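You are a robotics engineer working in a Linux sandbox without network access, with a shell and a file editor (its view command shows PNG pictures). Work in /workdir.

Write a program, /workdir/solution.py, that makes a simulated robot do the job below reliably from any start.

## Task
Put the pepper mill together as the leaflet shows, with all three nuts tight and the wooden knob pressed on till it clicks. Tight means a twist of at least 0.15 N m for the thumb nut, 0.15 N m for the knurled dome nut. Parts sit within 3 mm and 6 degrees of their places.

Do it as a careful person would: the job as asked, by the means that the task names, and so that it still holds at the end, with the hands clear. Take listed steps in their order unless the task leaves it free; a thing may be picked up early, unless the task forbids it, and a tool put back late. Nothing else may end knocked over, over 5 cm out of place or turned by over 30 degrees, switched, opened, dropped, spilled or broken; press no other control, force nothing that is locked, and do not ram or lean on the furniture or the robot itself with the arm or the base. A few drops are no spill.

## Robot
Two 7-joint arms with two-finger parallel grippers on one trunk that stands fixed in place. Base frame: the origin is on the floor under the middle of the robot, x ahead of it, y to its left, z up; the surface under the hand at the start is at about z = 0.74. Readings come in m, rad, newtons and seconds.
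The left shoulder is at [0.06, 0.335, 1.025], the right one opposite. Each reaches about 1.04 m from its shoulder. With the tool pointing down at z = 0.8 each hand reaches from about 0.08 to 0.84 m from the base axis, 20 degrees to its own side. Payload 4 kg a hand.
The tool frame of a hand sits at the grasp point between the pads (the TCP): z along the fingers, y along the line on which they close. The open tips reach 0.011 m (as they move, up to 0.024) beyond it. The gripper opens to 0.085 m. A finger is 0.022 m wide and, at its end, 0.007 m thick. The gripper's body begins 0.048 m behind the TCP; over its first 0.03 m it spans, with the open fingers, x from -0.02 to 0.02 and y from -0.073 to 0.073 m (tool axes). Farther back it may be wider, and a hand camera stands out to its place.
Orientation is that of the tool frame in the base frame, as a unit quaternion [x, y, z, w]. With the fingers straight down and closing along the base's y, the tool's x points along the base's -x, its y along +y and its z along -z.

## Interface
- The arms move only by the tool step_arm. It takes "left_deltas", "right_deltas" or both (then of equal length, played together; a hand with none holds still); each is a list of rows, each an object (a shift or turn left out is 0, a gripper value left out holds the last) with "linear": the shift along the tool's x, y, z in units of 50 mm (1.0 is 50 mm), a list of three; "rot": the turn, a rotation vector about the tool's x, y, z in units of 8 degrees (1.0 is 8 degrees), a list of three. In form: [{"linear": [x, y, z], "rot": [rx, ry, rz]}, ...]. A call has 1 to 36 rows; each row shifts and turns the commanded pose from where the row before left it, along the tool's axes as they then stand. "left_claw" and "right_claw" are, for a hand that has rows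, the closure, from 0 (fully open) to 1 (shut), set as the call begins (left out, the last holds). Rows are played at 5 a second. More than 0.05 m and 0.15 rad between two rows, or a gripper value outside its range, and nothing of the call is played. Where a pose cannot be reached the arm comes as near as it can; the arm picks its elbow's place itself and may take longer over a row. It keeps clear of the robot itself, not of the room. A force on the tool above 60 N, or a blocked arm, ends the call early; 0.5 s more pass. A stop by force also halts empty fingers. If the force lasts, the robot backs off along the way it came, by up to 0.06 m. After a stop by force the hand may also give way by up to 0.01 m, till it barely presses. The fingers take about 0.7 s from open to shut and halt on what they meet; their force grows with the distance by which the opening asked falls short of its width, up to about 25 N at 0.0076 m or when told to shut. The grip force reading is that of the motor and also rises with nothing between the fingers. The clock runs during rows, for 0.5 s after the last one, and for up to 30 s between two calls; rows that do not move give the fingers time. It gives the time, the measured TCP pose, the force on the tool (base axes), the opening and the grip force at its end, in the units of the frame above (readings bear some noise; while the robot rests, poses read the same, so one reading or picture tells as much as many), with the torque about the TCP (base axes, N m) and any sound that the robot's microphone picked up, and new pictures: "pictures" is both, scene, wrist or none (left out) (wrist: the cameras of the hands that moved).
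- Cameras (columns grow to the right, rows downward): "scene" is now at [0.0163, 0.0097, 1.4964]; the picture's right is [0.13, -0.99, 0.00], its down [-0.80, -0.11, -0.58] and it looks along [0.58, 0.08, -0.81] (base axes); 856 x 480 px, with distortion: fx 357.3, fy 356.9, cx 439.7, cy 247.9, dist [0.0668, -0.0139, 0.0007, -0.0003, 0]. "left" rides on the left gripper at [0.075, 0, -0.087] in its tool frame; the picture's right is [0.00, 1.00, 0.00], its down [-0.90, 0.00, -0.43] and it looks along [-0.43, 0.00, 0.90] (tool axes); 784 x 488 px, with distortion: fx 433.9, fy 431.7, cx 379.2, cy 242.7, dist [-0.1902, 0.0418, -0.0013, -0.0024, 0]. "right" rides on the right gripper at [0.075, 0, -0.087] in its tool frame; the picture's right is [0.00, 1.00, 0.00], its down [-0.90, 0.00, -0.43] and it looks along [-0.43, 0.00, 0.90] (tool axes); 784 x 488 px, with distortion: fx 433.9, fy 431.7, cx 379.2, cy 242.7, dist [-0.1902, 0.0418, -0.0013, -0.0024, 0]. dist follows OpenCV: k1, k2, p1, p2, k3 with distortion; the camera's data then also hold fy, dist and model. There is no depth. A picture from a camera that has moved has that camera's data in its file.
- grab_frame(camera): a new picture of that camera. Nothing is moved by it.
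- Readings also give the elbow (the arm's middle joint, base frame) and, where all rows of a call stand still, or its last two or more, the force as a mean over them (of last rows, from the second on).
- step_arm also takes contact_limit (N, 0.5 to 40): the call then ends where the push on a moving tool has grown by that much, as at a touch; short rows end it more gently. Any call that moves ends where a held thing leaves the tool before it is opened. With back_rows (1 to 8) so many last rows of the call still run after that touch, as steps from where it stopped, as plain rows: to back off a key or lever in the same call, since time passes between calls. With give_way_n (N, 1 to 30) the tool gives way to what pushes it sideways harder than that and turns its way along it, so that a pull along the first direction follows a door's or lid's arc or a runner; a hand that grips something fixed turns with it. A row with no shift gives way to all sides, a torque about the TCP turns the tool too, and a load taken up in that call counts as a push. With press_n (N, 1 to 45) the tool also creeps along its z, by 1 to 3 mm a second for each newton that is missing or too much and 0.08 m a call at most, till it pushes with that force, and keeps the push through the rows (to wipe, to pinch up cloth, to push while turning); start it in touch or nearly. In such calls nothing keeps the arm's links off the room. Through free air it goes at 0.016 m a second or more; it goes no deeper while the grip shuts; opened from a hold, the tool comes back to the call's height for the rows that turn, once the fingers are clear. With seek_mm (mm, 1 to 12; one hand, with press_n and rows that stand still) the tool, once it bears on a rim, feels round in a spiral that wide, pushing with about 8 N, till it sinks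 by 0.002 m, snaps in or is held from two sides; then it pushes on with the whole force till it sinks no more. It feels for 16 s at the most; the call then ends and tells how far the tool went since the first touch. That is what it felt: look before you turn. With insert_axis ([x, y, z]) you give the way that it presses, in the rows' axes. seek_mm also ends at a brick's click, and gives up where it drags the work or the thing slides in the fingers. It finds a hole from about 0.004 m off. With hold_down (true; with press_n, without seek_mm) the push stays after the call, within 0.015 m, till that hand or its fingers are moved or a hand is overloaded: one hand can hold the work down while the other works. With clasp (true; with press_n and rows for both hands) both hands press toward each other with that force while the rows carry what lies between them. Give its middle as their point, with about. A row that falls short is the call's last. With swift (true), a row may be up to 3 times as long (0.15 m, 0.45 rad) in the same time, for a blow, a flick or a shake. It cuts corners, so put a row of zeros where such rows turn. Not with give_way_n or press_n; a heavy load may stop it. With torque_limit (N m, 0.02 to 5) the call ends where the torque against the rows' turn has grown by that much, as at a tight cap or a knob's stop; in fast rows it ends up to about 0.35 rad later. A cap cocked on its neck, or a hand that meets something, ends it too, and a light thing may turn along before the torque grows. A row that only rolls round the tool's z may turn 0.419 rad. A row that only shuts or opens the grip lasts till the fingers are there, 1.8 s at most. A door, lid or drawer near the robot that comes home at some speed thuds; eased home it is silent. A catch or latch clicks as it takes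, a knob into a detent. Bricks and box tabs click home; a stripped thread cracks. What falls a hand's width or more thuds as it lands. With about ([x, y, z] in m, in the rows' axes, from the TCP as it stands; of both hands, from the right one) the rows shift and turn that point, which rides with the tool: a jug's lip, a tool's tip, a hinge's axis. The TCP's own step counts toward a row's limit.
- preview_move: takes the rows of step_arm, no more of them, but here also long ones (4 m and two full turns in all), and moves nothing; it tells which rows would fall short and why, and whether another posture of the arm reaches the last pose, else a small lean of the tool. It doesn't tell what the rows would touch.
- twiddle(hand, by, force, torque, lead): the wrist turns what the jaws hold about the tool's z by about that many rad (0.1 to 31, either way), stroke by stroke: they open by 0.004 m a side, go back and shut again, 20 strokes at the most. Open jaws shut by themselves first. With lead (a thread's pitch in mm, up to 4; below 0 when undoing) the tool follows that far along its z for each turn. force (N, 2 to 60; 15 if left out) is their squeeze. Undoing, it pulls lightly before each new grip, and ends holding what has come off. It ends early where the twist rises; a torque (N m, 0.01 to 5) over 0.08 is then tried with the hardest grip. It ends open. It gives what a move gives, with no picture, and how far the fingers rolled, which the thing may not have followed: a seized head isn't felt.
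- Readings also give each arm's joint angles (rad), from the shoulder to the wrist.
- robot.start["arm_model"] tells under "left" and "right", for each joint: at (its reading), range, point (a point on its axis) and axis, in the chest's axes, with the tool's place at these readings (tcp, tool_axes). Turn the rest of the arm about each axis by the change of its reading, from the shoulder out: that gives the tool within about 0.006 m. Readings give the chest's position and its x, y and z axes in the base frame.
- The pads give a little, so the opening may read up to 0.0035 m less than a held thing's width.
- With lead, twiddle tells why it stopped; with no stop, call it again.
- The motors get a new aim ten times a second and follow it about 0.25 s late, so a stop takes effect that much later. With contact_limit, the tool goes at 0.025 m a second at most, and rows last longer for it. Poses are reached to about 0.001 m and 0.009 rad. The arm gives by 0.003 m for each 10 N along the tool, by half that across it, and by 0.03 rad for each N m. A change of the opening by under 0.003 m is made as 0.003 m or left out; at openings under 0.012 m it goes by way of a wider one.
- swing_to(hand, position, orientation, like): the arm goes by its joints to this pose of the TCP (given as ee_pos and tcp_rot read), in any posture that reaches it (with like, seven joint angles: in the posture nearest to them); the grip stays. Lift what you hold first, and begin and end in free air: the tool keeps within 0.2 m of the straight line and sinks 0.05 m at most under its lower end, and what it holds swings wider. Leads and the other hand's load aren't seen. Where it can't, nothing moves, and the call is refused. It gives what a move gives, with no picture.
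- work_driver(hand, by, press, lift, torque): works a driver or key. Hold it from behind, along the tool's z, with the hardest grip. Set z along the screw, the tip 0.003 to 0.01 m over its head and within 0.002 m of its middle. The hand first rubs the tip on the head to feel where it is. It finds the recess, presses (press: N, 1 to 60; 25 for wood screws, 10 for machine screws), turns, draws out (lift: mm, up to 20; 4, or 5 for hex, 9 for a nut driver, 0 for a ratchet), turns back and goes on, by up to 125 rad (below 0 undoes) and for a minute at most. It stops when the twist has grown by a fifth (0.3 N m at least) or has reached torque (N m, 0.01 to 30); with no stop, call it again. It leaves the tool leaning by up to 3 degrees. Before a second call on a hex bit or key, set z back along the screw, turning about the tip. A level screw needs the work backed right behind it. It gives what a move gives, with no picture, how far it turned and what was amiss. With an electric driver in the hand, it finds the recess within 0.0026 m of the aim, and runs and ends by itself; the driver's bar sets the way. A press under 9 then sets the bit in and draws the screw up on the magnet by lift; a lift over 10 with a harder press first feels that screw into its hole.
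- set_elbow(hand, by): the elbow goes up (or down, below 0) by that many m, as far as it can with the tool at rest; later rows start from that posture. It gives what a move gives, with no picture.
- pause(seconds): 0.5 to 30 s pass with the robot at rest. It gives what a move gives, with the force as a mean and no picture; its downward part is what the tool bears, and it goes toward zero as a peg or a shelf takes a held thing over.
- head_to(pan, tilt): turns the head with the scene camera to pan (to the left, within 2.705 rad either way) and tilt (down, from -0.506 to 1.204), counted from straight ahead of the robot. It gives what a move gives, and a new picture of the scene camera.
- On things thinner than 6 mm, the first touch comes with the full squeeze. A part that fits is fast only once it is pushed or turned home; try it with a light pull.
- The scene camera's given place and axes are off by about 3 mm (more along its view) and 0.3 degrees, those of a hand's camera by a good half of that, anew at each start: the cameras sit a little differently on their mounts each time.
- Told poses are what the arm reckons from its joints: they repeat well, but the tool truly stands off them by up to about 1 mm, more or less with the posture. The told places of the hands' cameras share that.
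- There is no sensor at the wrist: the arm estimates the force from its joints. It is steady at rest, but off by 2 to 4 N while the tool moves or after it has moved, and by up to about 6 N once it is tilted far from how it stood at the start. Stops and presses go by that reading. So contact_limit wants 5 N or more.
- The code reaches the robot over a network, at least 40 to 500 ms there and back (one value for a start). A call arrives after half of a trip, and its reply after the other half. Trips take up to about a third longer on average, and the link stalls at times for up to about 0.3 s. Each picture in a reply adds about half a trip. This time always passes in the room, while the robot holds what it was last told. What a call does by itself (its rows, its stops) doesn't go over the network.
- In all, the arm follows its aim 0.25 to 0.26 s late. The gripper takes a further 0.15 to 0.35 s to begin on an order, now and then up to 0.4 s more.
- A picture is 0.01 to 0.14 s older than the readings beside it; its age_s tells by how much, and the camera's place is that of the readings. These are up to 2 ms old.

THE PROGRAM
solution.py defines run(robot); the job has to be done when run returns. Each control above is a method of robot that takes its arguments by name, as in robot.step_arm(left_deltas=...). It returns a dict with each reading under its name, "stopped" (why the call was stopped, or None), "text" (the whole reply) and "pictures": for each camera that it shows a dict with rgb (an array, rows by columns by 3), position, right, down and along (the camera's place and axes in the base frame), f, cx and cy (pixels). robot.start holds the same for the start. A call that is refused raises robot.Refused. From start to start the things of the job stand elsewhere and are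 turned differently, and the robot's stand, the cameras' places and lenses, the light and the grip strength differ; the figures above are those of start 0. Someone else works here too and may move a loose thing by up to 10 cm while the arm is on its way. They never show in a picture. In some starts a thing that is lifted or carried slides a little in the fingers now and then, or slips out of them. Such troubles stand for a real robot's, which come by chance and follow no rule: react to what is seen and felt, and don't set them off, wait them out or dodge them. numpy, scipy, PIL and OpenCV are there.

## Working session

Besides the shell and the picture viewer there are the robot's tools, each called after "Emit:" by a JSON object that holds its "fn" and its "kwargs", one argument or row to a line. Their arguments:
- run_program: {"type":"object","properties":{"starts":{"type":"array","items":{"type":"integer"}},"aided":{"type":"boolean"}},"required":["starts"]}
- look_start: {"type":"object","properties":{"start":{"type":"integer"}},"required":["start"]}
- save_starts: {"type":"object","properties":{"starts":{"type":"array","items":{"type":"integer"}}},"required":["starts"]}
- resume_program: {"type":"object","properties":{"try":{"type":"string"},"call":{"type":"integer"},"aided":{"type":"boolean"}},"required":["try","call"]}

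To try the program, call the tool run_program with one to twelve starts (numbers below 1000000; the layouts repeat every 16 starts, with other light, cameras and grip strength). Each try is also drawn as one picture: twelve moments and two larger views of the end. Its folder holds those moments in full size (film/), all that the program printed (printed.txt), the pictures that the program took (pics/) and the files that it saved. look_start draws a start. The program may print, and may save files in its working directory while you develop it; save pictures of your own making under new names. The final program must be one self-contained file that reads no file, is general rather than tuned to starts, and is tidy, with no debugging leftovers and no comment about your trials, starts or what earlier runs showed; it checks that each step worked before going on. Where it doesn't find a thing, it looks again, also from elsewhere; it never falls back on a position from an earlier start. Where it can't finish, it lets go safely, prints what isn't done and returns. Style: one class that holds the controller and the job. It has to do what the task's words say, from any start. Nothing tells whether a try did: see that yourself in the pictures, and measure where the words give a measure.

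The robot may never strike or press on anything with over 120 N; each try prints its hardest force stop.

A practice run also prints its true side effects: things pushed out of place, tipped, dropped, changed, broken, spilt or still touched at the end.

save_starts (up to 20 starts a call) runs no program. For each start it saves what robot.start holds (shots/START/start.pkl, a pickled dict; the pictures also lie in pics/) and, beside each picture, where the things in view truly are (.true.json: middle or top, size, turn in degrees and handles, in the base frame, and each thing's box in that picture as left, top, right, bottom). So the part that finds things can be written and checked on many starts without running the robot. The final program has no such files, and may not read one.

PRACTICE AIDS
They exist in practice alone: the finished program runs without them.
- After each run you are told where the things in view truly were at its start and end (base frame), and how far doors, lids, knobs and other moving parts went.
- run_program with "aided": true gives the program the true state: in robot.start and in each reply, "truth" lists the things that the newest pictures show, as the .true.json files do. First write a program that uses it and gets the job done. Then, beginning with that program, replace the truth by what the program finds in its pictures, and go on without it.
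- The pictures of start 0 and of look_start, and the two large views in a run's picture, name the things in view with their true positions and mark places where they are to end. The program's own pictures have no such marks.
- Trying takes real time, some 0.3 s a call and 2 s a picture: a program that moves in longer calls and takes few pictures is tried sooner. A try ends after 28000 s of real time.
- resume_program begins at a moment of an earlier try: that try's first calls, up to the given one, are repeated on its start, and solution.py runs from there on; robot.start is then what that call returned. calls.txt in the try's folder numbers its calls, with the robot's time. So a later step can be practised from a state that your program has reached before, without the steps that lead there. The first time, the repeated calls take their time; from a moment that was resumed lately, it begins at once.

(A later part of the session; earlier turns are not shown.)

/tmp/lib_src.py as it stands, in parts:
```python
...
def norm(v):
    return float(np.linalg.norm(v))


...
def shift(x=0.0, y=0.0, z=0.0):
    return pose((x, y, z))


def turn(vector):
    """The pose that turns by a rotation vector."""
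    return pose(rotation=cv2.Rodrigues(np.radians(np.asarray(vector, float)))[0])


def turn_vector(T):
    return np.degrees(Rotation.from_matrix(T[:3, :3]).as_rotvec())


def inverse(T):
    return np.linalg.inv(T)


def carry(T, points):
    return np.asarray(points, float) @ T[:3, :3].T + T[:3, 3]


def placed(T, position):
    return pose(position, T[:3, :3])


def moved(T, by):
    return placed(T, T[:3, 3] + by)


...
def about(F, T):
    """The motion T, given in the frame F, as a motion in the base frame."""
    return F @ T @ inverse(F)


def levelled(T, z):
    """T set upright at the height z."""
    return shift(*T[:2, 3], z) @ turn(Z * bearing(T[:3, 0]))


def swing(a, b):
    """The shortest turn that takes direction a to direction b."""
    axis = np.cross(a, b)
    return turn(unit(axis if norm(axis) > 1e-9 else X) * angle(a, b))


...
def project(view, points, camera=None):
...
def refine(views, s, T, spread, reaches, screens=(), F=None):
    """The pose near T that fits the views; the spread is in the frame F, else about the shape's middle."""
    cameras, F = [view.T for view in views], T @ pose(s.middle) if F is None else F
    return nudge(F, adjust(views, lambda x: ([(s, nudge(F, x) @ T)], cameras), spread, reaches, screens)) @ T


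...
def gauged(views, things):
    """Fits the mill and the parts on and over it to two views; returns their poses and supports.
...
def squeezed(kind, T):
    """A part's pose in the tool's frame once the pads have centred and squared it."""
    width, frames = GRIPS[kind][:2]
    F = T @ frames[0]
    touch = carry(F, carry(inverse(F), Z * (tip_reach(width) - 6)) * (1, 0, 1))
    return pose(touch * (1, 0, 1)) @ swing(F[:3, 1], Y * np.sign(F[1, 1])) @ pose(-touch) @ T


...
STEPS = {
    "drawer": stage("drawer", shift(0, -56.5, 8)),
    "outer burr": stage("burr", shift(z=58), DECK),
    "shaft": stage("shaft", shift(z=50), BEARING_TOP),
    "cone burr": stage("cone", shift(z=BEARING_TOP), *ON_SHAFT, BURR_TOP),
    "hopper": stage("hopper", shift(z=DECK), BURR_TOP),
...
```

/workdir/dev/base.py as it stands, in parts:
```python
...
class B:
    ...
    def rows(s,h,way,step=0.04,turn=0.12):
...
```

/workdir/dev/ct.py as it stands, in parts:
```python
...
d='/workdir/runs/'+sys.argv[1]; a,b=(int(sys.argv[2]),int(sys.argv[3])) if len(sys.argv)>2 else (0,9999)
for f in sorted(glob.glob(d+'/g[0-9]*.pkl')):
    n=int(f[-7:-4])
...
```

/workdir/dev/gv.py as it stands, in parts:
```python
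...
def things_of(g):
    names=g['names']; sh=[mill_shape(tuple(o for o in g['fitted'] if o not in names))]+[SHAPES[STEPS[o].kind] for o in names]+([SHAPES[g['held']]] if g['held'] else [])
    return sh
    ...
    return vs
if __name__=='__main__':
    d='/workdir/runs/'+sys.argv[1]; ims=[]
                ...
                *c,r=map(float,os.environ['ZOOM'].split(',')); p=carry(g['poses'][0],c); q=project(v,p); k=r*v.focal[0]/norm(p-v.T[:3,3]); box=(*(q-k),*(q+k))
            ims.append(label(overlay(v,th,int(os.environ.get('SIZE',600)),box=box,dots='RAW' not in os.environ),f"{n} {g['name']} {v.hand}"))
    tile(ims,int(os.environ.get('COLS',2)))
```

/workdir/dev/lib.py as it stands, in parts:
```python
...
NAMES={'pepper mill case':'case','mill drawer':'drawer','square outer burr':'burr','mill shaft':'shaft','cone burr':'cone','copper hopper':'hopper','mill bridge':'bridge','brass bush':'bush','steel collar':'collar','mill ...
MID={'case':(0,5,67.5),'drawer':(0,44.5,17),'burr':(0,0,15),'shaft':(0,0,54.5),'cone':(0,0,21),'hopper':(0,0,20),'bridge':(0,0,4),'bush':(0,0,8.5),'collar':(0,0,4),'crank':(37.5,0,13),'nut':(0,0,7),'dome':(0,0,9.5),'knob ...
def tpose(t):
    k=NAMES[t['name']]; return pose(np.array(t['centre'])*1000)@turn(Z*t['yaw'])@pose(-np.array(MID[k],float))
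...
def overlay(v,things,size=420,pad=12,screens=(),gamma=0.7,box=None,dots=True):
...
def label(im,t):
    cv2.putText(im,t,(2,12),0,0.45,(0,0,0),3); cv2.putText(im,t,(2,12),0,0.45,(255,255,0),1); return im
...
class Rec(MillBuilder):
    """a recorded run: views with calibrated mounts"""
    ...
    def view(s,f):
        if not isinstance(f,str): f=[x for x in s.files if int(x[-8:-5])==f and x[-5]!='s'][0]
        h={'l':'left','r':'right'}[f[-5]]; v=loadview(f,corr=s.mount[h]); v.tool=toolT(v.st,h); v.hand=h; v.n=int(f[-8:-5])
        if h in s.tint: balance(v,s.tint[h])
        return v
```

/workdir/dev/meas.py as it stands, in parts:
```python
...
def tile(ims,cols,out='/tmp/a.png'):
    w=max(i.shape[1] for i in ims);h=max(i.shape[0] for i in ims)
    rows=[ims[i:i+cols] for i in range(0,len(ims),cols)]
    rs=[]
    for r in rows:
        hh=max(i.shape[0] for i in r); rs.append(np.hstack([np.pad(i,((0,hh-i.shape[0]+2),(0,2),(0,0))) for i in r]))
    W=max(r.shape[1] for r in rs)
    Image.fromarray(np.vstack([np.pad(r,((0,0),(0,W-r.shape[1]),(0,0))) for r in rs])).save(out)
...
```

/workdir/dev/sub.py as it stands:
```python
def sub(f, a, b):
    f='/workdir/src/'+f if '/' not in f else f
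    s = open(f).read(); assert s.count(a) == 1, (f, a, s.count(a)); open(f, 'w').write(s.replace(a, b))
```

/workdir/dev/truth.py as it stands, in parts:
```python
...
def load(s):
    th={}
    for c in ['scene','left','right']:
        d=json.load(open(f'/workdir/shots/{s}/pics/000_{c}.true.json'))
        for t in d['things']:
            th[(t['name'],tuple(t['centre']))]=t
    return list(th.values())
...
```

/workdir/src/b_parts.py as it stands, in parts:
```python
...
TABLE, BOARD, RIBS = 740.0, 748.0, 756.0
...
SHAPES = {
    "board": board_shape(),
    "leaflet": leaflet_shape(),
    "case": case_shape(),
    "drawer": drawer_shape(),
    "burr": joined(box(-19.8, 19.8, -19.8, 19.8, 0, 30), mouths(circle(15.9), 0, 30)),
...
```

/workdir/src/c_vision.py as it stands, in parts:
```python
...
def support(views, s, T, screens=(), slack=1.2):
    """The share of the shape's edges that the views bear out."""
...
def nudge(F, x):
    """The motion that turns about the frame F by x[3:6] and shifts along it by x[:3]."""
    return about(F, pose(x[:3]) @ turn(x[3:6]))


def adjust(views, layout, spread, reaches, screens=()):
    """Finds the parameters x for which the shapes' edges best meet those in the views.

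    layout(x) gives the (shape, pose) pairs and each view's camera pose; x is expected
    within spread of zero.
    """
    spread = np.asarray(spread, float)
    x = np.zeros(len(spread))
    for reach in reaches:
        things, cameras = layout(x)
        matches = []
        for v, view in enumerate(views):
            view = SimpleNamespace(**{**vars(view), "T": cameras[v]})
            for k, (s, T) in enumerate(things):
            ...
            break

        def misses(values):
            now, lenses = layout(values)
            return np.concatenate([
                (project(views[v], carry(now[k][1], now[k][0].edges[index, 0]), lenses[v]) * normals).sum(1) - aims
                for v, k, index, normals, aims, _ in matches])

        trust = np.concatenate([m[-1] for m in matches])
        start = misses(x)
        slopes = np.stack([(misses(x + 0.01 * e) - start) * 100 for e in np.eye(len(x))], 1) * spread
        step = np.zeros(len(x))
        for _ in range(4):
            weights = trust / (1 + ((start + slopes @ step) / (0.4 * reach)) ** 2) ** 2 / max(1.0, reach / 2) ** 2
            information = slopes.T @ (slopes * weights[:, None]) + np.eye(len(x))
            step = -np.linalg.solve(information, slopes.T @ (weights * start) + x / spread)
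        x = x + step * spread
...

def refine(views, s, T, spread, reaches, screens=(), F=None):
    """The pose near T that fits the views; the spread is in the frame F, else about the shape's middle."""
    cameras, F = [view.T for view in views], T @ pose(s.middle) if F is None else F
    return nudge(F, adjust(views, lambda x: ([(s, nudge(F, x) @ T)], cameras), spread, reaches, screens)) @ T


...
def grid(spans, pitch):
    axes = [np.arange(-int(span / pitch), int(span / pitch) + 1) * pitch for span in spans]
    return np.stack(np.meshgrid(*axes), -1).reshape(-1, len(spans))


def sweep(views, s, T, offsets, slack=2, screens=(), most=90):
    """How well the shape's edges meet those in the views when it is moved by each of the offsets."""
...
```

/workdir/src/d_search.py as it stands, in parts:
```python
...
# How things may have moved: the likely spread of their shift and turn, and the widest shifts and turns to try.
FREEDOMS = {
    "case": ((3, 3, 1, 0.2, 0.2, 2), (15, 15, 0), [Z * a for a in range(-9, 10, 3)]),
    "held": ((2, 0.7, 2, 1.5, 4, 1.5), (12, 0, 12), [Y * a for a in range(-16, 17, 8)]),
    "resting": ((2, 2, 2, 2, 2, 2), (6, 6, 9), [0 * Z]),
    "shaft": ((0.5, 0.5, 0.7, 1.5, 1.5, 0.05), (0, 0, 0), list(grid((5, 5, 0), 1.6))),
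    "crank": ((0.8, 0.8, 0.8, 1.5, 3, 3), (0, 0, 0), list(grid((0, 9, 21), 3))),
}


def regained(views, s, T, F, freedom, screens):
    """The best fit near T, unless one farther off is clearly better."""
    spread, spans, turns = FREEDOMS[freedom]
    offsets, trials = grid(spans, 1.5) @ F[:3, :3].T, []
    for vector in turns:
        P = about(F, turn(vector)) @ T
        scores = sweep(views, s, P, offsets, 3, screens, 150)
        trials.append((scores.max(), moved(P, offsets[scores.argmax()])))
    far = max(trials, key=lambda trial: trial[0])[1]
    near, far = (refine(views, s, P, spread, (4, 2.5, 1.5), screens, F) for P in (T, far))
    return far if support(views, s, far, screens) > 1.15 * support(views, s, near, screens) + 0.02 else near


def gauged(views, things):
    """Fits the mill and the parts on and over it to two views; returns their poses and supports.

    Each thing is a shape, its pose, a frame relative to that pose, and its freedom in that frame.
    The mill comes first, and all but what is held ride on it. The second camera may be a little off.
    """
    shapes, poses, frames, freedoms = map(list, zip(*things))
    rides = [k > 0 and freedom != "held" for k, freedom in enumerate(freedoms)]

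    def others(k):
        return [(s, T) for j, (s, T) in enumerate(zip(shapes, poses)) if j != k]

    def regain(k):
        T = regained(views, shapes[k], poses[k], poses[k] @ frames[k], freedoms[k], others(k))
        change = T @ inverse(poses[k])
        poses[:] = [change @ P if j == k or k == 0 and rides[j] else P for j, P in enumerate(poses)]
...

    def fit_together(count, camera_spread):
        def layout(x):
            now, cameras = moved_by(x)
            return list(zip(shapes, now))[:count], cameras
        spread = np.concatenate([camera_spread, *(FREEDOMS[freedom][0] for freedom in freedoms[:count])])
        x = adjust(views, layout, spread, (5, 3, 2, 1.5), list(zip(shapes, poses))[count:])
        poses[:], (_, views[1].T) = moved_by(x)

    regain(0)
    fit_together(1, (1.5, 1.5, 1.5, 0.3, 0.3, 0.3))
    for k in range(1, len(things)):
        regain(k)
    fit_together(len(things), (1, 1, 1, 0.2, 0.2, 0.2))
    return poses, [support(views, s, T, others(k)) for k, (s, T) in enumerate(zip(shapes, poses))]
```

```bash
cd /workdir; cat > dev/seq.py <<'E'
"""seq.py run[:a-b] ... : replay the gauges of a run in sequence, against truth. env V=1 verbose, ONLY=kind"""
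from gv import *
np.set_printoptions(precision=1)
if 'PATCH' in os.environ: exec(os.environ['PATCH'])
def truth_of(vs):
    return [t for v in vs for t in v.truth or [] if t['name'] in NAMES]
def replay(run,a=0,b=9999):
    R=Rec(run); d=R.d; last=None; rows=[]; mine={}
    for f in sorted(glob.glob(d+'/g[0-9]*.pkl')):
        n=int(f[-7:-4]); g=pickle.load(open(f,'rb'))
        if not a<=n<=b or 'ONLY' in os.environ and STEPS[g['name']].kind not in os.environ['ONLY'].split(','): continue
        vs=[R.view(m) for m in g['ns']]
        for v in vs: v.screens+=[(SHAPES[k],P) for k,P in g['screens']]
        tr=truth_of(vs); tc=[t for t in tr if NAMES[t['name']]=='case']
        if not tc or tc[0]['tilt']>1: continue
        things=[[s,*b[:2],b[2]] for s,b in zip(things_of(g),g['before'])]; tool=vs[0].tool; first=True
        if g['held']:
            rec=inverse(tool)@things[-1][1]
            if last is not None and last[0]==g['name'] and norm((rec-last[1])[:3,3])<2.5 and n-last[3]<30:
                first=False; T=last[2]
            else: T=rec
            things[-1][1:]=held_thing(g['held'],tool,T,first)[1:]
        t0=time.time(); poses,sup=gauged(vs,things); t0=time.time()-t0
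        if g['held']: last=(g['name'],inverse(tool)@g['poses'][-1],inverse(tool)@poses[-1],n)
        else: last=None
        C=moved(tpose(tc[0]),0.5*Z); G=poses[0]; e=inverse(C)@G; out=[f"{run[9:]}/{n} {g['name']}: case {sup[0]:.2f} {e[:3,3]}"]
        for k,T,u,held in zip([STEPS[o].kind for o in g['names']]+([g['held']] if g['held'] else []),poses[1:],sup[1:],[0]*len(g['names'])+[1]):
            c=[t for t in tr if NAMES[t['name']]==k]
            if not c: continue
            m=carry(T,MID[k]); t=min(c,key=lambda t:norm(np.array(t['centre'])*1000-m)); tm=carry(inverse(placed(G,carry(C,(0,5,67.5)))@shift(0,-5,-67.5)),np.array(t['centre'])*1000); gm=carry(inverse(G),m)
            tm[2]=t['centre'][2]*1000-TABLE
            l=turn_vector(swing(Z,T[:3,2]))[:2]; tt=min(t['tilt'],180-t['tilt']); rows.append((k+'H'*held,*(gm-tm),norm(l)-tt,u))
            out.append(f"| {k+'H'*held} {u:.2f} err{gm-tm} tilt {norm(l):.1f}/{tt}")
        if os.environ.get('V')=='1' or os.environ.get('V')=='bad' and any(norm(r[1:4])>2.6 or abs(r[4])>2 for r in rows[-len(out)+1:]): print(*out,f'{t0:.1f}s',flush=True)
        if 'SHOW' in os.environ and str(n) in os.environ['SHOW'].split(','):
            for v in vs:
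                box=None
                if 'ZOOM' in os.environ:
                    *c,r=map(float,os.environ['ZOOM'].split(',')); p=carry(poses[0],c); q=project(v,p); k=r*v.focal[0]/norm(p-v.T[:3,3]); box=(*(q-k),*(q+k))
                IMS.append(label(overlay(v,[(t[0],T) for t,T in zip(things,poses)],int(os.environ.get('SIZE',500)),box=box,dots='RAW' not in os.environ),f"{n} {g['name']} {v.hand}"))
    return rows
if 'held_thing' not in globals():
    def held_thing(kind,tool,T,first):
        T=squeezed(kind,T); return (SHAPES[kind], tool @ T, inverse(T) @ shift(z=18), "held")
IMS=[]
def job(arg):
    run,_,r=arg.partition(':'); return replay(run,*(map(int,r.split('-')) if r else ()))
if __name__=='__main__':
    if len(sys.argv)>2 and 'SHOW' not in os.environ:
        from multiprocessing import Pool
        cv2.setNumThreads(0)
        with Pool(2) as p: rows=sum(p.map(job,sys.argv[1:],1),[])
    else: rows=sum(map(job,sys.argv[1:]),[])
    if IMS: tile(IMS,int(os.environ.get('COLS',2)))
    for k in dict.fromkeys(r[0] for r in rows):
        x=np.array([r[1:] for r in rows if r[0]==k]); print(f"{k:8} n{len(x):3} mean{x[:,:4].mean(0)} rms{np.sqrt((x[:,:4]**2).mean(0))} max{abs(x[:,:4]).max(0)} sup {x[:,4].mean():.2f}/{x[:,4].min():.2f}")
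E
export OMP_NUM_THREADS=1 OPENBLAS_NUM_THREADS=1; time V=bad dev/py seq.py 012_start{0,1,5,8,12,14} | cut -c1-170
```

```text
1/35 drawer: case 0.67 [ 4.6  1.8 -1.1] | drawerH 0.69 err[-4.8 -2.  -2.7] tilt 0.8/1 0.9s
1/38 drawer: case 0.68 [ 3.5  2.2 -1.3] | drawerH 0.68 err[-3.1 -2.9 -1.7] tilt 0.9/0 0.5s
1/43 drawer: case 0.68 [ 3.2  1.1 -0.8] | drawerH 0.67 err[-3.2 -1.6 -2. ] tilt 0.2/1 0.6s
1/56 drawer: case 0.74 [ 2.3  1.8 -1.6] | drawerH 0.69 err[-1.9 -1.4 -1.4] tilt 0.7/1 0.6s
1/64 drawer: case 0.39 [ 3.2 -3.5 -1.1] | drawerH 0.72 err[-2.7  3.2 -1.4] tilt 0.3/0 0.5s
1/77 drawer: case 0.70 [ 1.2  2.3 -2. ] | drawerH 0.66 err[-1.  -2.8 -1.4] tilt 0.2/0 0.7s
1/80 drawer: case 0.68 [ 2.4  2.1 -1.3] | drawerH 0.64 err[-2.1 -2.7 -2.7] tilt 0.6/1 0.6s
1/124 drawer: case 0.68 [ 2.6  1.5 -0.5] | drawerH 0.72 err[-2.1 -1.2 -2.5] tilt 0.4/1 0.6s
1/137 drawer: case 0.67 [ 0.8  2.6 -1.8] | drawerH 0.70 err[-1.2 -2.7 -1.9] tilt 0.4/0 0.6s
0/126 shaft: case 0.69 [ 0.  -1.3  0.4] | shaftH 0.56 err[-2.4  0.4  0.8] tilt 0.6/0 0.6s
1/161 drawer: case 0.70 [ 0.9  2.3 -1.5] | drawerH 0.65 err[-0.7 -2.8 -1.1] tilt 0.9/0 0.5s
0/166 cone burr: case 0.71 [ 0.1 -0.8  0.4] | shaft 0.75 err[-0.5 -0.2  0.4] tilt 0.1/0 | coneH 0.58 err[-1.1  0.8 -0.1] tilt 2.3/0 1.3s
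0/170 cone burr: case 0.71 [-0.1 -1.1  0.6] | cone 0.68 err[-1.2  0.5 -0.2] tilt 2.3/0 0.7s
5/153 shaft: case 0.67 [ 1.8  0.4 -0.1] | shaftH 0.62 err[-2.9 -0.8  2. ] tilt 2.2/3 0.6s
5/232 cone burr: case 0.62 [ 0.1  0.8 -0.7] | shaft 0.51 err[-1.4 -0.3 -0.3] tilt 0.3/1 | coneH 0.59 err[-3.1 -1.2  0.5] tilt 7.0/1 1.1s
5/236 cone burr: case 0.74 [-0.4  0.7 -0.6] | cone 0.64 err[-3.2 -0.5  0.1] tilt 5.9/0 0.8s
5/252 hopper: case 0.70 [ 2.9 -1.7 -1.6] | hopperH 0.37 err[-2.6  1.9  0.4] tilt 1.3/1 1.0s
5/262 hopper: case 0.66 [ 2.4 -1.8 -0.8] | hopperH 0.42 err[-3.3  2.  -0.4] tilt 4.4/4 0.8s
5/266 hopper: case 0.65 [ 2.4 -2.  -1.1] | hopperH 0.38 err[-3.4  3.2 -0.4] tilt 3.1/2 1.0s
5/269 hopper: case 0.66 [ 2.3 -2.  -1. ] | hopperH 0.37 err[-3.6  2.3 -0.2] tilt 3.1/2 0.9s
8/52 drawer: case 0.66 [-0.2  0.3 -0.2] | drawer 0.53 err[ 0.6 -1.5 -3. ] tilt 4.6/8 0.9s
12/35 drawer: case 0.61 [-1.1 -3.5 -0. ] | drawerH 0.56 err[-0.2  3.3 -0.8] tilt 0.3/0 0.7s
12/43 drawer: case 0.56 [ 2.1 -3.5  0.2] | drawerH 0.66 err[-2.   3.2 -1.8] tilt 1.5/1 0.5s
12/52 drawer: case 0.72 [-1.1  1.2 -0.7] | drawer 0.28 err[1.8 6.8 4.7] tilt 0.7/8 0.7s
12/164 drawer: case 0.64 [ 1.1 -3.   0. ] | drawer 0.78 err[1.7 0.5 3. ] tilt 0.8/0 0.5s
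0/455 crank: case 0.68 [-1.6 -0.9  0.6] | crank 0.60 err[0.1 0.  3.5] tilt 0.8/4 1.2s
12/261 cone burr: case 0.58 [0.5 0.8 0.5] | shaft 0.68 err[ 0.1 -0.4 -0.2] tilt 1.2/0 | coneH 0.60 err[ 0.2 -0.7  0.4] tilt 2.9/0 0.9s
12/281 hopper: case 0.73 [ 1.3 -1.1 -0.3] | hopperH 0.31 err[-4.3  3.6  0.1] tilt 1.8/2 0.6s
12/284 hopper: case 0.69 [ 1.  -0.9 -0.2] | hopperH 0.32 err[-3.9  3.  -0.1] tilt 0.9/2 0.7s
12/291 hopper: case 0.66 [ 0.5 -0.8 -0.3] | hopperH 0.34 err[-2.5  2.2 -0.2] tilt 1.4/0 0.6s
12/293 hopper: case 0.66 [ 0.5 -0.8 -0.3] | hopperH 0.37 err[-2.6  2.6 -0.2] tilt 1.8/0 0.7s
12/295 hopper: case 0.66 [ 0.6 -0.8 -0.4] | hopperH 0.38 err[-2.5  2.6 -0.2] tilt 1.8/0 0.6s
14/35 drawer: case 0.73 [ 0.6  0.5 -1.6] | drawerH 0.46 err[ -1.4  -0.7 -12.2] tilt 15.5/2 0.6s
0/492 dome nut: case 0.68 [-0.7 -0.7  0.6] | shaft 0.44 err[ 1.2 -4.5 -6.3] tilt 4.6/1 | crank 0.52 err[-0.3  0.4 -4.1] tilt 5.3/10 | domeH 0.52 err[-0.8  0.2  0.2] tilt 
14/38 drawer: case 0.70 [ 1.3 -0.3 -0.3] | drawerH 0.39 err[ -1.5  -0.1 -10.8] tilt 11.9/1 0.6s
14/43 drawer: case 0.73 [ 3.  -1.1 -0.3] | drawerH 0.60 err[-0.  -0.6 -4.2] tilt 4.5/1 0.7s
14/57 drawer: case 0.76 [ 0.9 -0.7 -1. ] | drawerH 0.54 err[ 1.2 -0.2 -3.2] tilt 4.4/0 0.7s
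0/499 dome nut: case 0.61 [-0.9 -1.   0.8] | shaft 0.63 err[ 0.7 -4.5 -0.8] tilt 5.7/2 | crank 0.64 err[1.  0.1 0.5] tilt 4.6/4 | domeH 0.63 err[0.  0.6 0.7] tilt 0.9/2 2
14/60 drawer: case 0.74 [ 2.6 -1.5  0.1] | drawerH 0.57 err[ 0.6  0.3 -3.4] tilt 4.2/0 0.7s
14/65 drawer: case 0.74 [ 1.1 -1.4  0.1] | drawerH 0.57 err[ 3.3  0.5 -1.1] tilt 3.5/1 0.6s
14/70 drawer: case 0.68 [ 2.6 -1.1 -0.4] | drawerH 0.55 err[-0.2  0.2 -3.1] tilt 4.1/0 0.5s
14/74 drawer: case 0.72 [ 0.7 -0.5 -1. ] | drawer 0.55 err[ 0.  -0.7 -3.4] tilt 4.5/8 0.6s
14/132 shaft: case 0.71 [-0.9  0.3 -0.5] | shaftH 0.54 err[-0.1  0.1 25.7] tilt 0.3/1 0.8s
14/135 shaft: case 0.73 [ 0.7  0.8 -0.2] | shaftH 0.46 err[-1.9 -0.6 23.7] tilt 1.3/1 0.6s
14/141 shaft: case 0.72 [ 0.4  0.3 -0.1] | shaftH 0.54 err[-1.8 -0.8 23.7] tilt 1.1/1 0.6s
14/151 shaft: case 0.71 [ 0.7  0.4 -0.3] | shaftH 0.52 err[-2.4 -0.2 22.7] tilt 1.1/1 0.6s
0/568 knob: case 0.63 [-1.  -0.8  0.6] | crank 0.40 err[1.5 0.4 1.3] tilt 3.9/1 | knob 0.34 err[ -1.4   1.4 -56. ] tilt 1.7/1 1.2s
drawerH  n 42 mean[-0.5 -0.3 -1.7  1. ] rms[1.6 1.5 3.  3.1] max[ 4.8  3.3 12.2 13.5] sup 0.64/0.39
drawer   n 15 mean[-0.   0.5  0.1 -1.1] rms[0.9 1.9 2.2 2.4] max[1.8 6.8 4.7 7.3] sup 0.65/0.28
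burrH    n 12 mean[-0.2  0.1 -0.1 -0.1] rms[0.5 0.5 0.4 0.5] max[1.1 0.8 1.1 1. ] sup 0.68/0.59
burr     n  4 mean[-0.3 -0.  -0.1  0.4] rms[0.4 0.6 0.1 0.5] max[0.7 0.8 0.3 0.8] sup 0.77/0.72
shaftH   n 19 mean[-1.3 -0.2  5.6 -0.1] rms[ 1.5  0.5 11.   0.8] max[ 2.9  1.1 25.7  1.7] sup 0.57/0.44
shaft    n 36 mean[ 0.3 -0.4 -0.5  0.7] rms[1.1 1.1 1.2 1.2] max[2.4 4.5 6.3 3.7] sup 0.60/0.36
coneH    n 12 mean[-0.9  0.   0.1  0.7] rms[1.2 0.6 0.4 2.1] max[3.1 1.2 0.8 6. ] sup 0.67/0.54
cone     n  3 mean[-1.9 -0.1  0.4  3.1] rms[2.1 0.5 0.8 3.7] max[3.2 0.5 1.4 5.9] sup 0.61/0.49
hopperH  n 13 mean[-2.3  2.   0.   0.7] rms[2.8 2.2 0.4 1.2] max[4.3 3.6 0.8 1.9] sup 0.45/0.31
hopper   n  1 mean[-0.  -0.3  0.1  0.1] rms[0.  0.3 0.1 0.1] max[0.  0.3 0.1 0.1] sup 0.72/0.72
bridgeH  n  4 mean[-0.2  0.6 -0.2 -0.6] rms[0.3 0.7 0.2 0.6] max[0.5 0.9 0.3 0.7] sup 0.73/0.69
bridge   n  1 mean[ 0.2  0.8 -0.2  0.8] rms[0.2 0.8 0.2 0.8] max[0.2 0.8 0.2 0.8] sup 0.74/0.74
nutH     n  6 mean[0.3 0.3 0.2 0.6] rms[0.7 0.5 0.4 0.8] max[1.  0.7 0.7 1.5] sup 0.69/0.66
nut      n  6 mean[ 0.2  0.2 -0.1  0.9] rms[0.4 0.3 0.3 1.1] max[0.6 0.4 0.8 1.8] sup 0.78/0.70
bushH    n  4 mean[ 0.4 -0.2 -0.   0.5] rms[0.5 0.3 0.3 0.5] max[0.6 0.4 0.3 0.6] sup 0.63/0.59
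bush     n  1 mean[ 0.4 -0.   0.3  1.3] rms[0.4 0.  0.3 1.3] max[0.4 0.  0.3 1.3] sup 0.58/0.58
collarH  n  3 mean[ 0.4 -0.   0.1 -0.6] rms[0.6 0.2 0.2 0.6] max[0.9 0.3 0.3 0.6] sup 0.70/0.67
collar   n  1 mean[-0.1  0.  -0.2  0.5] rms[0.1 0.  0.2 0.5] max[0.1 0.  0.2 0.5] sup 0.74/0.74
crankH   n  5 mean[ 0.3  0.3  0.3 -0. ] rms[0.7 0.3 0.5 0.6] max[1.1 0.5 0.7 1.2] sup 0.55/0.53
crank    n 15 mean[ 0.3  0.1  0.4 -0. ] rms[1.  0.3 1.6 1.8] max[1.9 0.6 4.1 4.7] sup 0.63/0.40
domeH    n  5 mean[-0.   0.1  0.2  0.1] rms[0.5 0.4 0.4 1.1] max[0.8 0.6 0.7 2.2] sup 0.61/0.52
dome     n  4 mean[-0.2  0.3  0.6  0.2] rms[0.3 0.6 0.8 0.3] max[0.4 1.  1.1 0.4] sup 0.69/0.63
knobH    n  4 mean[-0.6  0.3  0.8  0.2] rms[0.8 0.4 0.9 0.6] max[1.  0.7 1.2 0.9] sup 0.64/0.59
knob     n  1 mean[ -1.4   1.4 -56.    0.7] rms[ 1.4  1.4 56.   0.7] max[ 1.4  1.4 56.   0.7] sup 0.34/0.34
real	1m21.889s
user	2m35.362s
sys	0m0.538s
```

```bash
cd /workdir; cat > /tmp/t.py <<'E'
from gv import *
ims=[]
for run,n in (('012_start1',38),('012_start12',35),('012_start8',38),('012_start0',35)):
    R=Rec(run); g=pickle.load(open(f'{R.d}/g{n:03d}.pkl','rb')); vs=[R.view(m) for m in g['ns']]
    tc=[t for t in vs[1].truth if t['name']=='pepper mill case'][0]; C=levelled(tpose(tc),TABLE); D=(SHAPES['drawer'],g['poses'][-1])
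    C=refine(vs[1:],SHAPES['case'],C,(.05,.05,.01,.01,.01,1),(4,2,1.5),[D])
    v=vs[0]; q=project(v,carry(C,[(x,-60,z) for x in(-70,0,70) for z in (0,75)])); q=np.clip(q,0,v.size)
    ims.append(label(overlay(v,[(SHAPES['case'],C)],800,screens=[D],box=(*(q.min(0)-15),*(q.max(0)+15)),gamma=0.55),run))
tile(ims,4)
E
dev/py /tmp/t.py
```

```text
(no output)
```

View /tmp/a.png

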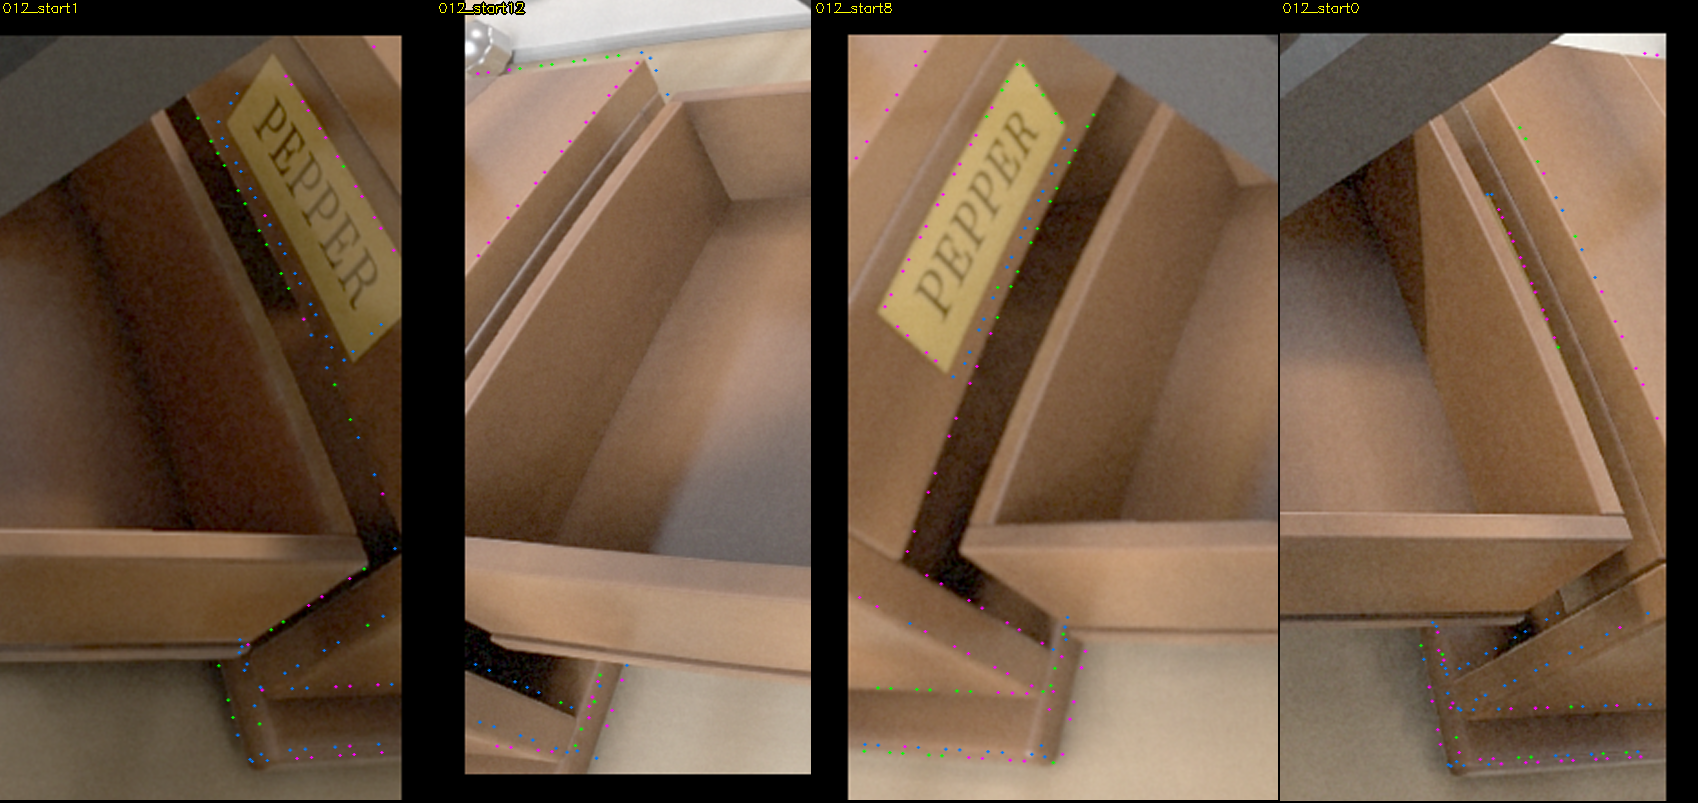

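```bash
cd /workdir; cat > /tmp/e.py <<'E'
from sub import sub
import re
sub('c_vision.py','''def adjust(views, layout, spread, reaches, screens=()):
    """Finds the parameters x for which the shapes' edges best meet those in the views.

    layout(x) gives the (shape, pose) pairs and each view's camera pose; x is expected
    within spread of zero.
    """''','''def adjust(views, layout, spread, reaches, screens=(), faith=1.0):
    """Finds the parameters x for which the shapes' edges best meet those in the views.

    layout(x) gives the (shape, pose) pairs and each view's camera pose; x is expected
    within spread of zero, and faith weighs the edges against that.
    """''')
sub('c_vision.py','trust = np.concatenate([m[-1] for m in matches])','trust = faith * np.concatenate([m[-1] for m in matches])')
sub('c_vision.py','''def refine(views, s, T, spread, reaches, screens=(), F=None):''','''def refine(views, s, T, spread, reaches, screens=(), F=None, faith=1.0):''')
sub('c_vision.py','''    return nudge(F, adjust(views, lambda x: ([(s, nudge(F, x) @ T)], cameras), spread, reaches, screens)) @ T''','''    x = adjust(views, lambda x: ([(s, nudge(F, x) @ T)], cameras), spread, reaches, screens, faith)
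    return nudge(F, x) @ T''')
p='/workdir/src/d_search.py'; s=open(p).read(); a=s.index('FREEDOMS = {'); b=s.index('def gauged')
print(s[a-600:a])
s=s[:a]+'''FREEDOMS = {
    "case": ((2, 2, 0.5, 0.15, 0.15, 1.5), grid((15, 15, 0), 1.5), [Z * a for a in range(-9, 10, 3)], 0.004),
    "taken": ((1.5, 0.7, 1.5, 1, 3, 1), grid((12, 4.5, 24), 1.5) + 9 * Z, [Y * a for a in range(-16, 17, 4)], 0.003),
    "held": ((0.7, 0.5, 0.7, 0.7, 1.2, 0.7), grid((9, 3, 12), 1.5), [Y * a for a in range(-12, 13, 4)], 0.008),
    "resting": ((1.5, 1.5, 1.5, 1.5, 1.5, 1.5), grid((6, 6, 9), 1.5), [0 * Z], 0.006),
    "drawer": ((1.5, 2, 1.5, 3, 0.7, 1.5), grid((3, 12, 9), 1.5), [X * a for a in range(-8, 9, 4)], 0.002),
    "shaft": ((0.3, 0.3, 0.5, 1.2, 1.2, 0.05), [0 * Z], grid((5, 5, 0), 1.6), 0.01),
    "crank": ((0.8, 0.8, 0.8, 1.5, 3, 3), [0 * Z], grid((0, 9, 21), 3), 0.003),
}
FAITH = 0.1


def regained(views, s, T, F, freedom, screens):
    """The fit that the views bear out best, less a toll for how far it lies from T."""
    spread, offsets, turns, toll = FREEDOMS[freedom]
    offsets, trials = offsets @ F[:3, :3].T, []
    for vector in turns:
        P = about(F, turn(vector)) @ T
        scores = sweep(views, s, P, offsets, 2, screens, 150) - toll * (np.linalg.norm(offsets, axis=1) + norm(vector))
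        for _ in range(min(2, len(offsets))):
            trials.append((scores.max(), moved(P, offsets[scores.argmax()])))
            scores[np.linalg.norm(offsets - offsets[scores.argmax()], axis=1) < 2.5] = -1

    def worth(P):
        change = inverse(F) @ P @ inverse(T) @ F
        return support(views, s, P, screens) - toll * (norm(change[:3, 3]) + norm(turn_vector(change)))

    starts = [T, *(P for _, P in sorted(trials, key=lambda trial: -trial[0])[:4])]
    return max((refine(views, s, P, spread, (3, 2, 1.5), screens, F, FAITH) for P in starts), key=worth)


'''+s[b:]
s=s.replace('freedom != "held"','freedom not in ("taken", "held")').replace('''(5, 3, 2, 1.5), list(zip(shapes, poses))[count:])''','''reaches, list(zip(shapes, poses))[count:], FAITH)''').replace('def fit_together(count, camera_spread):','def fit_together(count, camera_spread, reaches):').replace('fit_together(1, (1.5, 1.5, 1.5, 0.3, 0.3, 0.3))','fit_together(1, (0.8, 0.8, 0.8, 0.2, 0.2, 0.2), (4, 3, 2))').replace('fit_together(len(things), (1, 1, 1, 0.2, 0.2, 0.2))','fit_together(len(things), (0.6, 0.6, 0.6, 0.15, 0.15, 0.15), (3, 2, 1.5))')
open(p,'w').write(s)
p='/workdir/dev/seq.py'; s=open(p).read()
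s=s.replace('''shift(z=18), "held")''','''shift(z=18), "taken" if first else "held")''').replace("""        if g['held']:
            rec=""","""        for t,o in zip(things[1:],g['names']):
            if o=='drawer': t[2:]=shift(y=50),'drawer'
        if g['held']:
            rec=""")
open(p,'w').write(s)
E
dev/py /tmp/e.py; export OMP_NUM_THREADS=1 OPENBLAS_NUM_THREADS=1; time V=bad dev/py seq.py 012_start{0,1,5,8,12,14} | cut -c1-170
```

```text
strange, cv2.MORPH_OPEN, np.ones((15, 15))))
    found = [np.zeros((0, 3))]
    for label in range(1, count):
        i, j = np.nonzero(labels == label)
        points = np.c_[field.xs[i], field.ys[j], np.full(len(i), TABLE + 50)]
        if all(norm(points.mean(0)[:2] - carry(T, SHAPES[kind].middle)[:2]) > 60 for kind, T in known):
            found.append(points)
    return np.concatenate(found)


# ---------------------------------------------------------------- gauging the mill

# How things may have moved: the likely spread of their shift and turn, and the widest shifts and turns to try.

1/35 drawer: case 0.59 [ 4.6  1.9 -0.3] | drawerH 0.67 err[-4.9 -2.3 -3.4] tilt 0.9/1 1.3s
1/38 drawer: case 0.61 [ 4.   2.5 -0.3] | drawerH 0.65 err[-3.9 -2.6 -3.1] tilt 0.4/0 1.2s
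1/43 drawer: case 0.62 [ 4.2  1.2 -0.5] | drawerH 0.60 err[-4.9 -2.  -3.3] tilt 0.6/1 1.2s
0/48 drawer: case 0.60 [-1.5 -0.7  0.1] | drawerH 0.53 err[ 2.2  0.2 -1.7] tilt 0.4/1 0.8s
1/59 drawer: case 0.67 [ 3.1  2.8 -0.4] | drawerH 0.62 err[-2.3 -2.4 -2.5] tilt 0.3/0 0.8s
1/64 drawer: case 0.66 [ 2.7  2.8 -0.2] | drawerH 0.64 err[-2.5 -3.4 -2. ] tilt 0.1/0 0.8s
0/63 drawer: case 0.67 [-1.3 -1.   0.1] | drawer 0.81 err[-3.3  1.  -0.1] tilt 0.2/0 0.7s
1/77 drawer: case 0.62 [ 2.6  2.  -0.4] | drawerH 0.64 err[-2.3 -2.8 -2.5] tilt 0.1/0 0.8s
1/80 drawer: case 0.65 [ 2.5  1.8 -0.5] | drawerH 0.63 err[-2.5 -2.4 -3.1] tilt 0.5/1 0.8s
1/85 drawer: case 0.65 [ 3.8  1.2 -0.6] | drawerH 0.69 err[-4.3 -0.3 -4.4] tilt 0.8/1 0.8s
1/116 drawer: case 0.68 [ 2.3  2.4 -0.5] | drawerH 0.55 err[-0.1 -2.7 -0.7] tilt 0.8/1 0.9s
1/119 drawer: case 0.63 [ 3.2  2.4 -0.1] | drawerH 0.65 err[-2.6 -0.7 -1.9] tilt 0.6/1 0.8s
1/124 drawer: case 0.66 [ 2.5  2.  -0.6] | drawerH 0.63 err[-1.2 -0.8 -2.6] tilt 0.7/1 0.8s
1/137 drawer: case 0.66 [ 1.8  2.9 -0.3] | drawerH 0.72 err[-2.1 -0.4 -2.8] tilt 0.8/0 0.8s
1/140 drawer: case 0.62 [ 1.7  2.8 -0.3] | drawerH 0.68 err[-1.4 -1.3 -2.1] tilt 1.0/0 0.8s
1/145 drawer: case 0.64 [ 3.4  1.2 -0.4] | drawerH 0.73 err[-3.2 -0.2 -3.3] tilt 0.9/1 0.8s
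1/158 drawer: case 0.66 [ 2.3  2.2 -0.4] | drawerH 0.74 err[-1.6 -1.  -2.1] tilt 0.8/1 0.8s
1/161 drawer: case 0.69 [ 2.6  1.7 -0.6] | drawerH 0.65 err[-2.6 -2.3 -2.4] tilt 0.6/0 0.8s
1/166 drawer: case 0.65 [ 2.3  2.5 -0.3] | drawerH 0.70 err[-1.7 -1.5 -2.6] tilt 0.9/1 0.8s
1/171 drawer: case 0.57 [ 3.2  2.  -0.2] | drawerH 0.60 err[-2.8 -0.8 -2.2] tilt 0.6/0 0.8s
1/175 drawer: case 0.50 [ 4.2  1.7 -0.1] | drawer 0.54 err[-3.3  0.4 -1.8] tilt 8.6/8 1.0s
5/65 drawer: case 0.66 [ 1.7 -2.8 -0.2] | drawerH 0.57 err[-1.  -0.   0.2] tilt 4.5/2 0.8s
5/80 drawer: case 0.57 [ 1.3 -2.4 -0.2] | drawer 0.73 err[-2.2  0.6  4. ] tilt 4.2/0 0.7s
5/150 shaft: case 0.56 [ 0.8 -1.8 -0.3] | shaftH 0.45 err[ 1.5  2.1 -1.8] tilt 0.7/2 0.9s
5/153 shaft: case 0.49 [ 0.4  0.6 -0.2] | shaftH 0.55 err[-0.1 -3.2 -0. ] tilt 1.7/3 0.9s
5/168 shaft: case 0.52 [ 0.5 -2.  -0.3] | shaftH 0.53 err[ 5.2 -1.   2.5] tilt 3.2/5 0.8s
5/182 shaft: case 0.54 [ 1.7 -2.  -0.2] | shaftH 0.40 err[-2.1  0.3  3.5] tilt 8.7/10 0.8s
0/262 left thumb nut: case 0.67 [-1.5 -0.7  0. ] | nutH 0.58 err[-0.8  0.3  0.3] tilt 2.3/0 0.8s
5/192 shaft: case 0.54 [ 0.8  0.7 -0.2] | shaftH 0.52 err[-2.2 -0.6  0.8] tilt 2.5/0 0.9s
0/282 left thumb nut: case 0.62 [ 0.9 -0.3  0.2] | nut 0.66 err[ 1.7 -0.4  2.4] tilt 0.2/0 0.7s
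5/212 cone burr: case 0.49 [ 0.9 -2.  -0.3] | shaft 0.49 err[-0.3 -0.1 -0.5] tilt 0.2/0 | coneH 0.57 err[-1.8  2.8 -0.3] tilt 0.4/1 1.3s
5/215 cone burr: case 0.51 [-0.1  0.5 -0.2] | shaft 0.42 err[-5.8 -0.8 -0.8] tilt 6.0/0 | coneH 0.56 err[-0.4 -0.4 -0.1] tilt 5.5/6 1.4s
5/225 cone burr: case 0.51 [ 0.   0.7 -0.4] | shaft 0.41 err[-3.6 -0.5 -0.6] tilt 2.4/1 | coneH 0.38 err[-0.4 -0.9 -0.1] tilt 0.8/2 1.3s
5/232 cone burr: case 0.54 [ 0.2  0.8 -0.7] | shaft 0.48 err[-4.3 -0.5 -0.6] tilt 3.2/1 | coneH 0.44 err[-0.  -1.6 -1.1] tilt 0.7/1 1.2s
5/236 cone burr: case 0.50 [ 0.4 -1.7 -0.4] | cone 0.49 err[-4.8  1.9 -1. ] tilt 7.0/0 0.8s
12/35 drawer: case 0.62 [ 0.6 -2.9 -0.2] | drawerH 0.66 err[-0.7  3.5 -1.1] tilt 0.5/0 0.9s
12/38 drawer: case 0.60 [ 0.1 -2.8 -0.3] | drawerH 0.60 err[-0.6  3.8 -1. ] tilt 1.4/1 0.8s
12/43 drawer: case 0.61 [-0.1 -2.1 -0.3] | drawerH 0.66 err[ 0.1  2.6 -1.3] tilt 1.6/1 0.8s
12/48 drawer: case 0.53 [-0.  -2.4 -0.2] | drawerH 0.57 err[-0.1  2.6 -1.4] tilt 0.2/1 0.8s
12/52 drawer: case 0.49 [-2.2  0.   0.1] | drawer 0.43 err[ 0.9  1.5 -2.4] tilt 7.1/8 1.0s
12/152 drawer: case 0.74 [ 0.9 -2.9 -0.3] | drawer 0.37 err[-0.9  2.   2. ] tilt 11.3/8 0.7s
12/158 drawer: case 0.58 [ 0.5 -2.4 -0.4] | drawer 0.71 err[-3.4  0.6  3.9] tilt 4.4/0 0.7s
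0/443 crank: case 0.69 [-1.7 -0.4  0.1] | shaft 0.63 err[ 2.7 -0.2 -0.6] tilt 2.2/0 | crankH 0.45 err[-0.5  0.4 -0.1] tilt 0.5/1 1.4s
12/211 shaft: case 0.53 [ 0.5 -2.5 -0.3] | shaftH 0.39 err[-1.2  3.1  1.1] tilt 0.4/0 0.9s
12/244 cone burr: case 0.57 [ 0.8 -2.9 -0.3] | shaft 0.56 err[ 5.   3.1 -0.9] tilt 7.0/0 | coneH 0.49 err[-1.8  0.2  0.5] tilt 0.9/1 1.4s
12/254 cone burr: case 0.53 [ 0.3 -2.9 -0.3] | shaft 0.44 err[-0.2  2.2 -0.5] tilt 2.4/0 | coneH 0.45 err[-0.5  0.3  0.5] tilt 1.5/0 1.4s
12/261 cone burr: case 0.54 [ 0.5 -3.  -0.4] | shaft 0.41 err[ 1.1  1.8 -0.6] tilt 3.6/0 | coneH 0.46 err[ 5.2  3.2 -1.2] tilt 9.6/0 1.2s
0/492 dome nut: case 0.65 [-0.6 -0.6  0.4] | shaft 0.40 err[ 1.5 -4.5 -6.7] tilt 4.8/1 | crank 0.42 err[ 0.5 -0.  -3.8] tilt 4.5/10 | domeH 0.48 err[-0.5  0.3 -0.1] tilt 
0/499 dome nut: case 0.60 [-0.7 -1.1  0.3] | shaft 0.56 err[ 2.8 -5.1 -0.9] tilt 6.8/2 | crank 0.41 err[-0.4  1.6  0.4] tilt 4.4/4 | domeH 0.56 err[-0.1  0.1  1.1] tilt 1
0/514 dome nut: case 0.65 [-0.7 -1.2  0.4] | crank 0.52 err[ 2.   0.6 -1.2] tilt 0.1/3 | dome 0.72 err[ 0.7 -0.1  0.4] tilt 1.2/1 1.7s
14/35 drawer: case 0.70 [ 1.   0.1 -0.5] | drawerH 0.34 err[-3.2 -0.4 -9.4] tilt 0.1/2 0.9s
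14/38 drawer: case 0.70 [ 2.5 -0.3 -0.3] | drawerH 0.47 err[-5.3 -1.8 -3.2] tilt 3.2/1 0.8s
14/43 drawer: case 0.73 [ 2.9 -0.8 -0.4] | drawerH 0.67 err[-2.  -0.7 -3.7] tilt 2.0/1 0.8s
14/70 drawer: case 0.65 [ 2.6 -0.2 -0.2] | drawerH 0.57 err[-1.9 -0.6 -2.4] tilt 1.6/0 0.8s
14/79 drawer: case 0.75 [ 1.7  0.2 -0.3] | drawer 0.50 err[ 2.3 -0.7 -1.6] tilt 7.7/8 0.8s
0/568 knob: case 0.56 [-2.6 -0.8  0.2] | crank 0.35 err[0.8 0.4 1.6] tilt 2.1/1 | knob 0.24 err[  5.3   0.2 -51.2] tilt 1.7/1 1.8s
14/132 shaft: case 0.63 [ 0.6  0.4 -0.2] | shaftH 0.53 err[-1.2  0.1 24.9] tilt 0.3/1 1.1s
14/135 shaft: case 0.68 [ 0.7  0.7 -0.2] | shaftH 0.42 err[-0.9 -0.8 24. ] tilt 0.4/1 1.0s
14/141 shaft: case 0.67 [ 0.4  0.3 -0.1] | shaftH 0.51 err[-0.3 -0.9 23.8] tilt 1.3/1 0.9s
14/151 shaft: case 0.66 [ 0.7  0.4 -0.2] | shaftH 0.52 err[-1.4 -0.2 18.7] tilt 1.9/1 0.9s
drawerH  n 42 mean[-1.3 -0.5 -2.   0.1] rms[2.3 1.6 2.6 0.9] max[5.3 3.8 9.4 2.5] sup 0.64/0.34
drawer   n 15 mean[-0.6  0.5  0.5  0.8] rms[1.8 1.  1.9 1.8] max[3.4 2.  4.  4.4] sup 0.62/0.37
burrH    n 12 mean[ 0.1 -0.2 -0.3 -0.3] rms[0.5 0.8 0.5 0.6] max[1.2 1.3 1.  0.9] sup 0.61/0.52
burr     n  4 mean[-0.1  0.1 -0.3  0.6] rms[0.6 0.6 0.5 0.8] max[0.9 0.8 1.  1.3] sup 0.71/0.67
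shaftH   n 19 mean[-0.2  0.1  5.4 -0.1] rms[ 1.6  1.3 10.6  1.3] max[ 5.2  3.2 24.9  2.5] sup 0.52/0.39
shaft    n 36 mean[ 0.2 -0.2 -0.6  1.3] rms[1.9 1.4 1.2 2.2] max[5.8 5.1 6.7 7. ] sup 0.55/0.40
coneH    n 12 mean[-0.2  0.5 -0.1  0.6] rms[1.7 1.4 0.6 2.8] max[5.2 3.2 1.2 9.6] sup 0.54/0.38
cone     n  3 mean[-2.1  0.8 -0.3  3.1] rms[2.8 1.2 0.6 4.2] max[4.8 1.9 1.  7. ] sup 0.54/0.44
hopperH  n 13 mean[-0.1  0.5 -0.2  0.3] rms[1.1 0.6 0.6 0.8] max[1.8 1.2 1.4 1.4] sup 0.65/0.51
hopper   n  1 mean[ 0.2 -0.3  0.   0.4] rms[0.2 0.3 0.  0.4] max[0.2 0.3 0.  0.4] sup 0.70/0.70
bridgeH  n  4 mean[-0.3  0.4 -0.  -0.7] rms[0.4 0.5 0.2 0.8] max[0.6 0.8 0.3 0.9] sup 0.72/0.68
bridge   n  1 mean[ 0.   0.6 -0.   0.6] rms[0.  0.6 0.  0.6] max[0.  0.6 0.  0.6] sup 0.74/0.74
nutH     n  6 mean[-0.4  0.3  0.3  0.3] rms[0.7 0.5 0.4 1.1] max[1.4 0.8 0.7 2.3] sup 0.67/0.58
nut      n  6 mean[0.7 0.  0.9 0.8] rms[0.8 0.3 1.3 1. ] max[1.7 0.4 2.4 1.4] sup 0.76/0.66
bushH    n  4 mean[-0.1  0.2  0.1  0.3] rms[0.2 0.3 0.3 0.5] max[0.2 0.5 0.4 0.7] sup 0.62/0.59
bush     n  1 mean[ 0.1 -0.1  0.2  1.4] rms[0.1 0.1 0.2 1.4] max[0.1 0.1 0.2 1.4] sup 0.60/0.60
collarH  n  3 mean[ 0.   0.   0.1 -0.6] rms[0.4 0.4 0.2 0.7] max[0.6 0.5 0.3 0.8] sup 0.68/0.65
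collar   n  1 mean[-0.3 -0.1 -0.1  0.7] rms[0.3 0.1 0.1 0.7] max[0.3 0.1 0.1 0.7] sup 0.72/0.72
crankH   n  5 mean[-0.5  0.3  0.1 -0.3] rms[0.6 0.3 0.5 0.5] max[0.8 0.4 0.8 0.8] sup 0.47/0.45
crank    n 15 mean[ 0.3  0.2  0.4 -0.3] rms[1.  0.5 1.3 1.7] max[2.  1.6 3.8 5.5] sup 0.56/0.35
domeH    n  5 mean[ 0.4 -0.1  0.4 -0.1] rms[0.9 0.3 0.6 0.6] max[1.7 0.5 1.1 1. ] sup 0.54/0.48
dome     n  4 mean[-0.   0.5  0.5  0.1] rms[0.4 0.7 0.9 0.1] max[0.7 1.3 1.2 0.2] sup 0.68/0.60
knobH    n  4 mean[1.  0.3 1.3 0.3] rms[1.1 0.7 1.4 0.5] max[1.6 1.  1.6 0.6] sup 0.60/0.56
knob     n  1 mean[  5.3   0.2 -51.2   0.7] rms[ 5.3  0.2 51.2  0.7] max[ 5.3  0.2 51.2  0.7] sup 0.24/0.24
real	1m40.871s
user	3m14.064s
sys	0m0.429s
```

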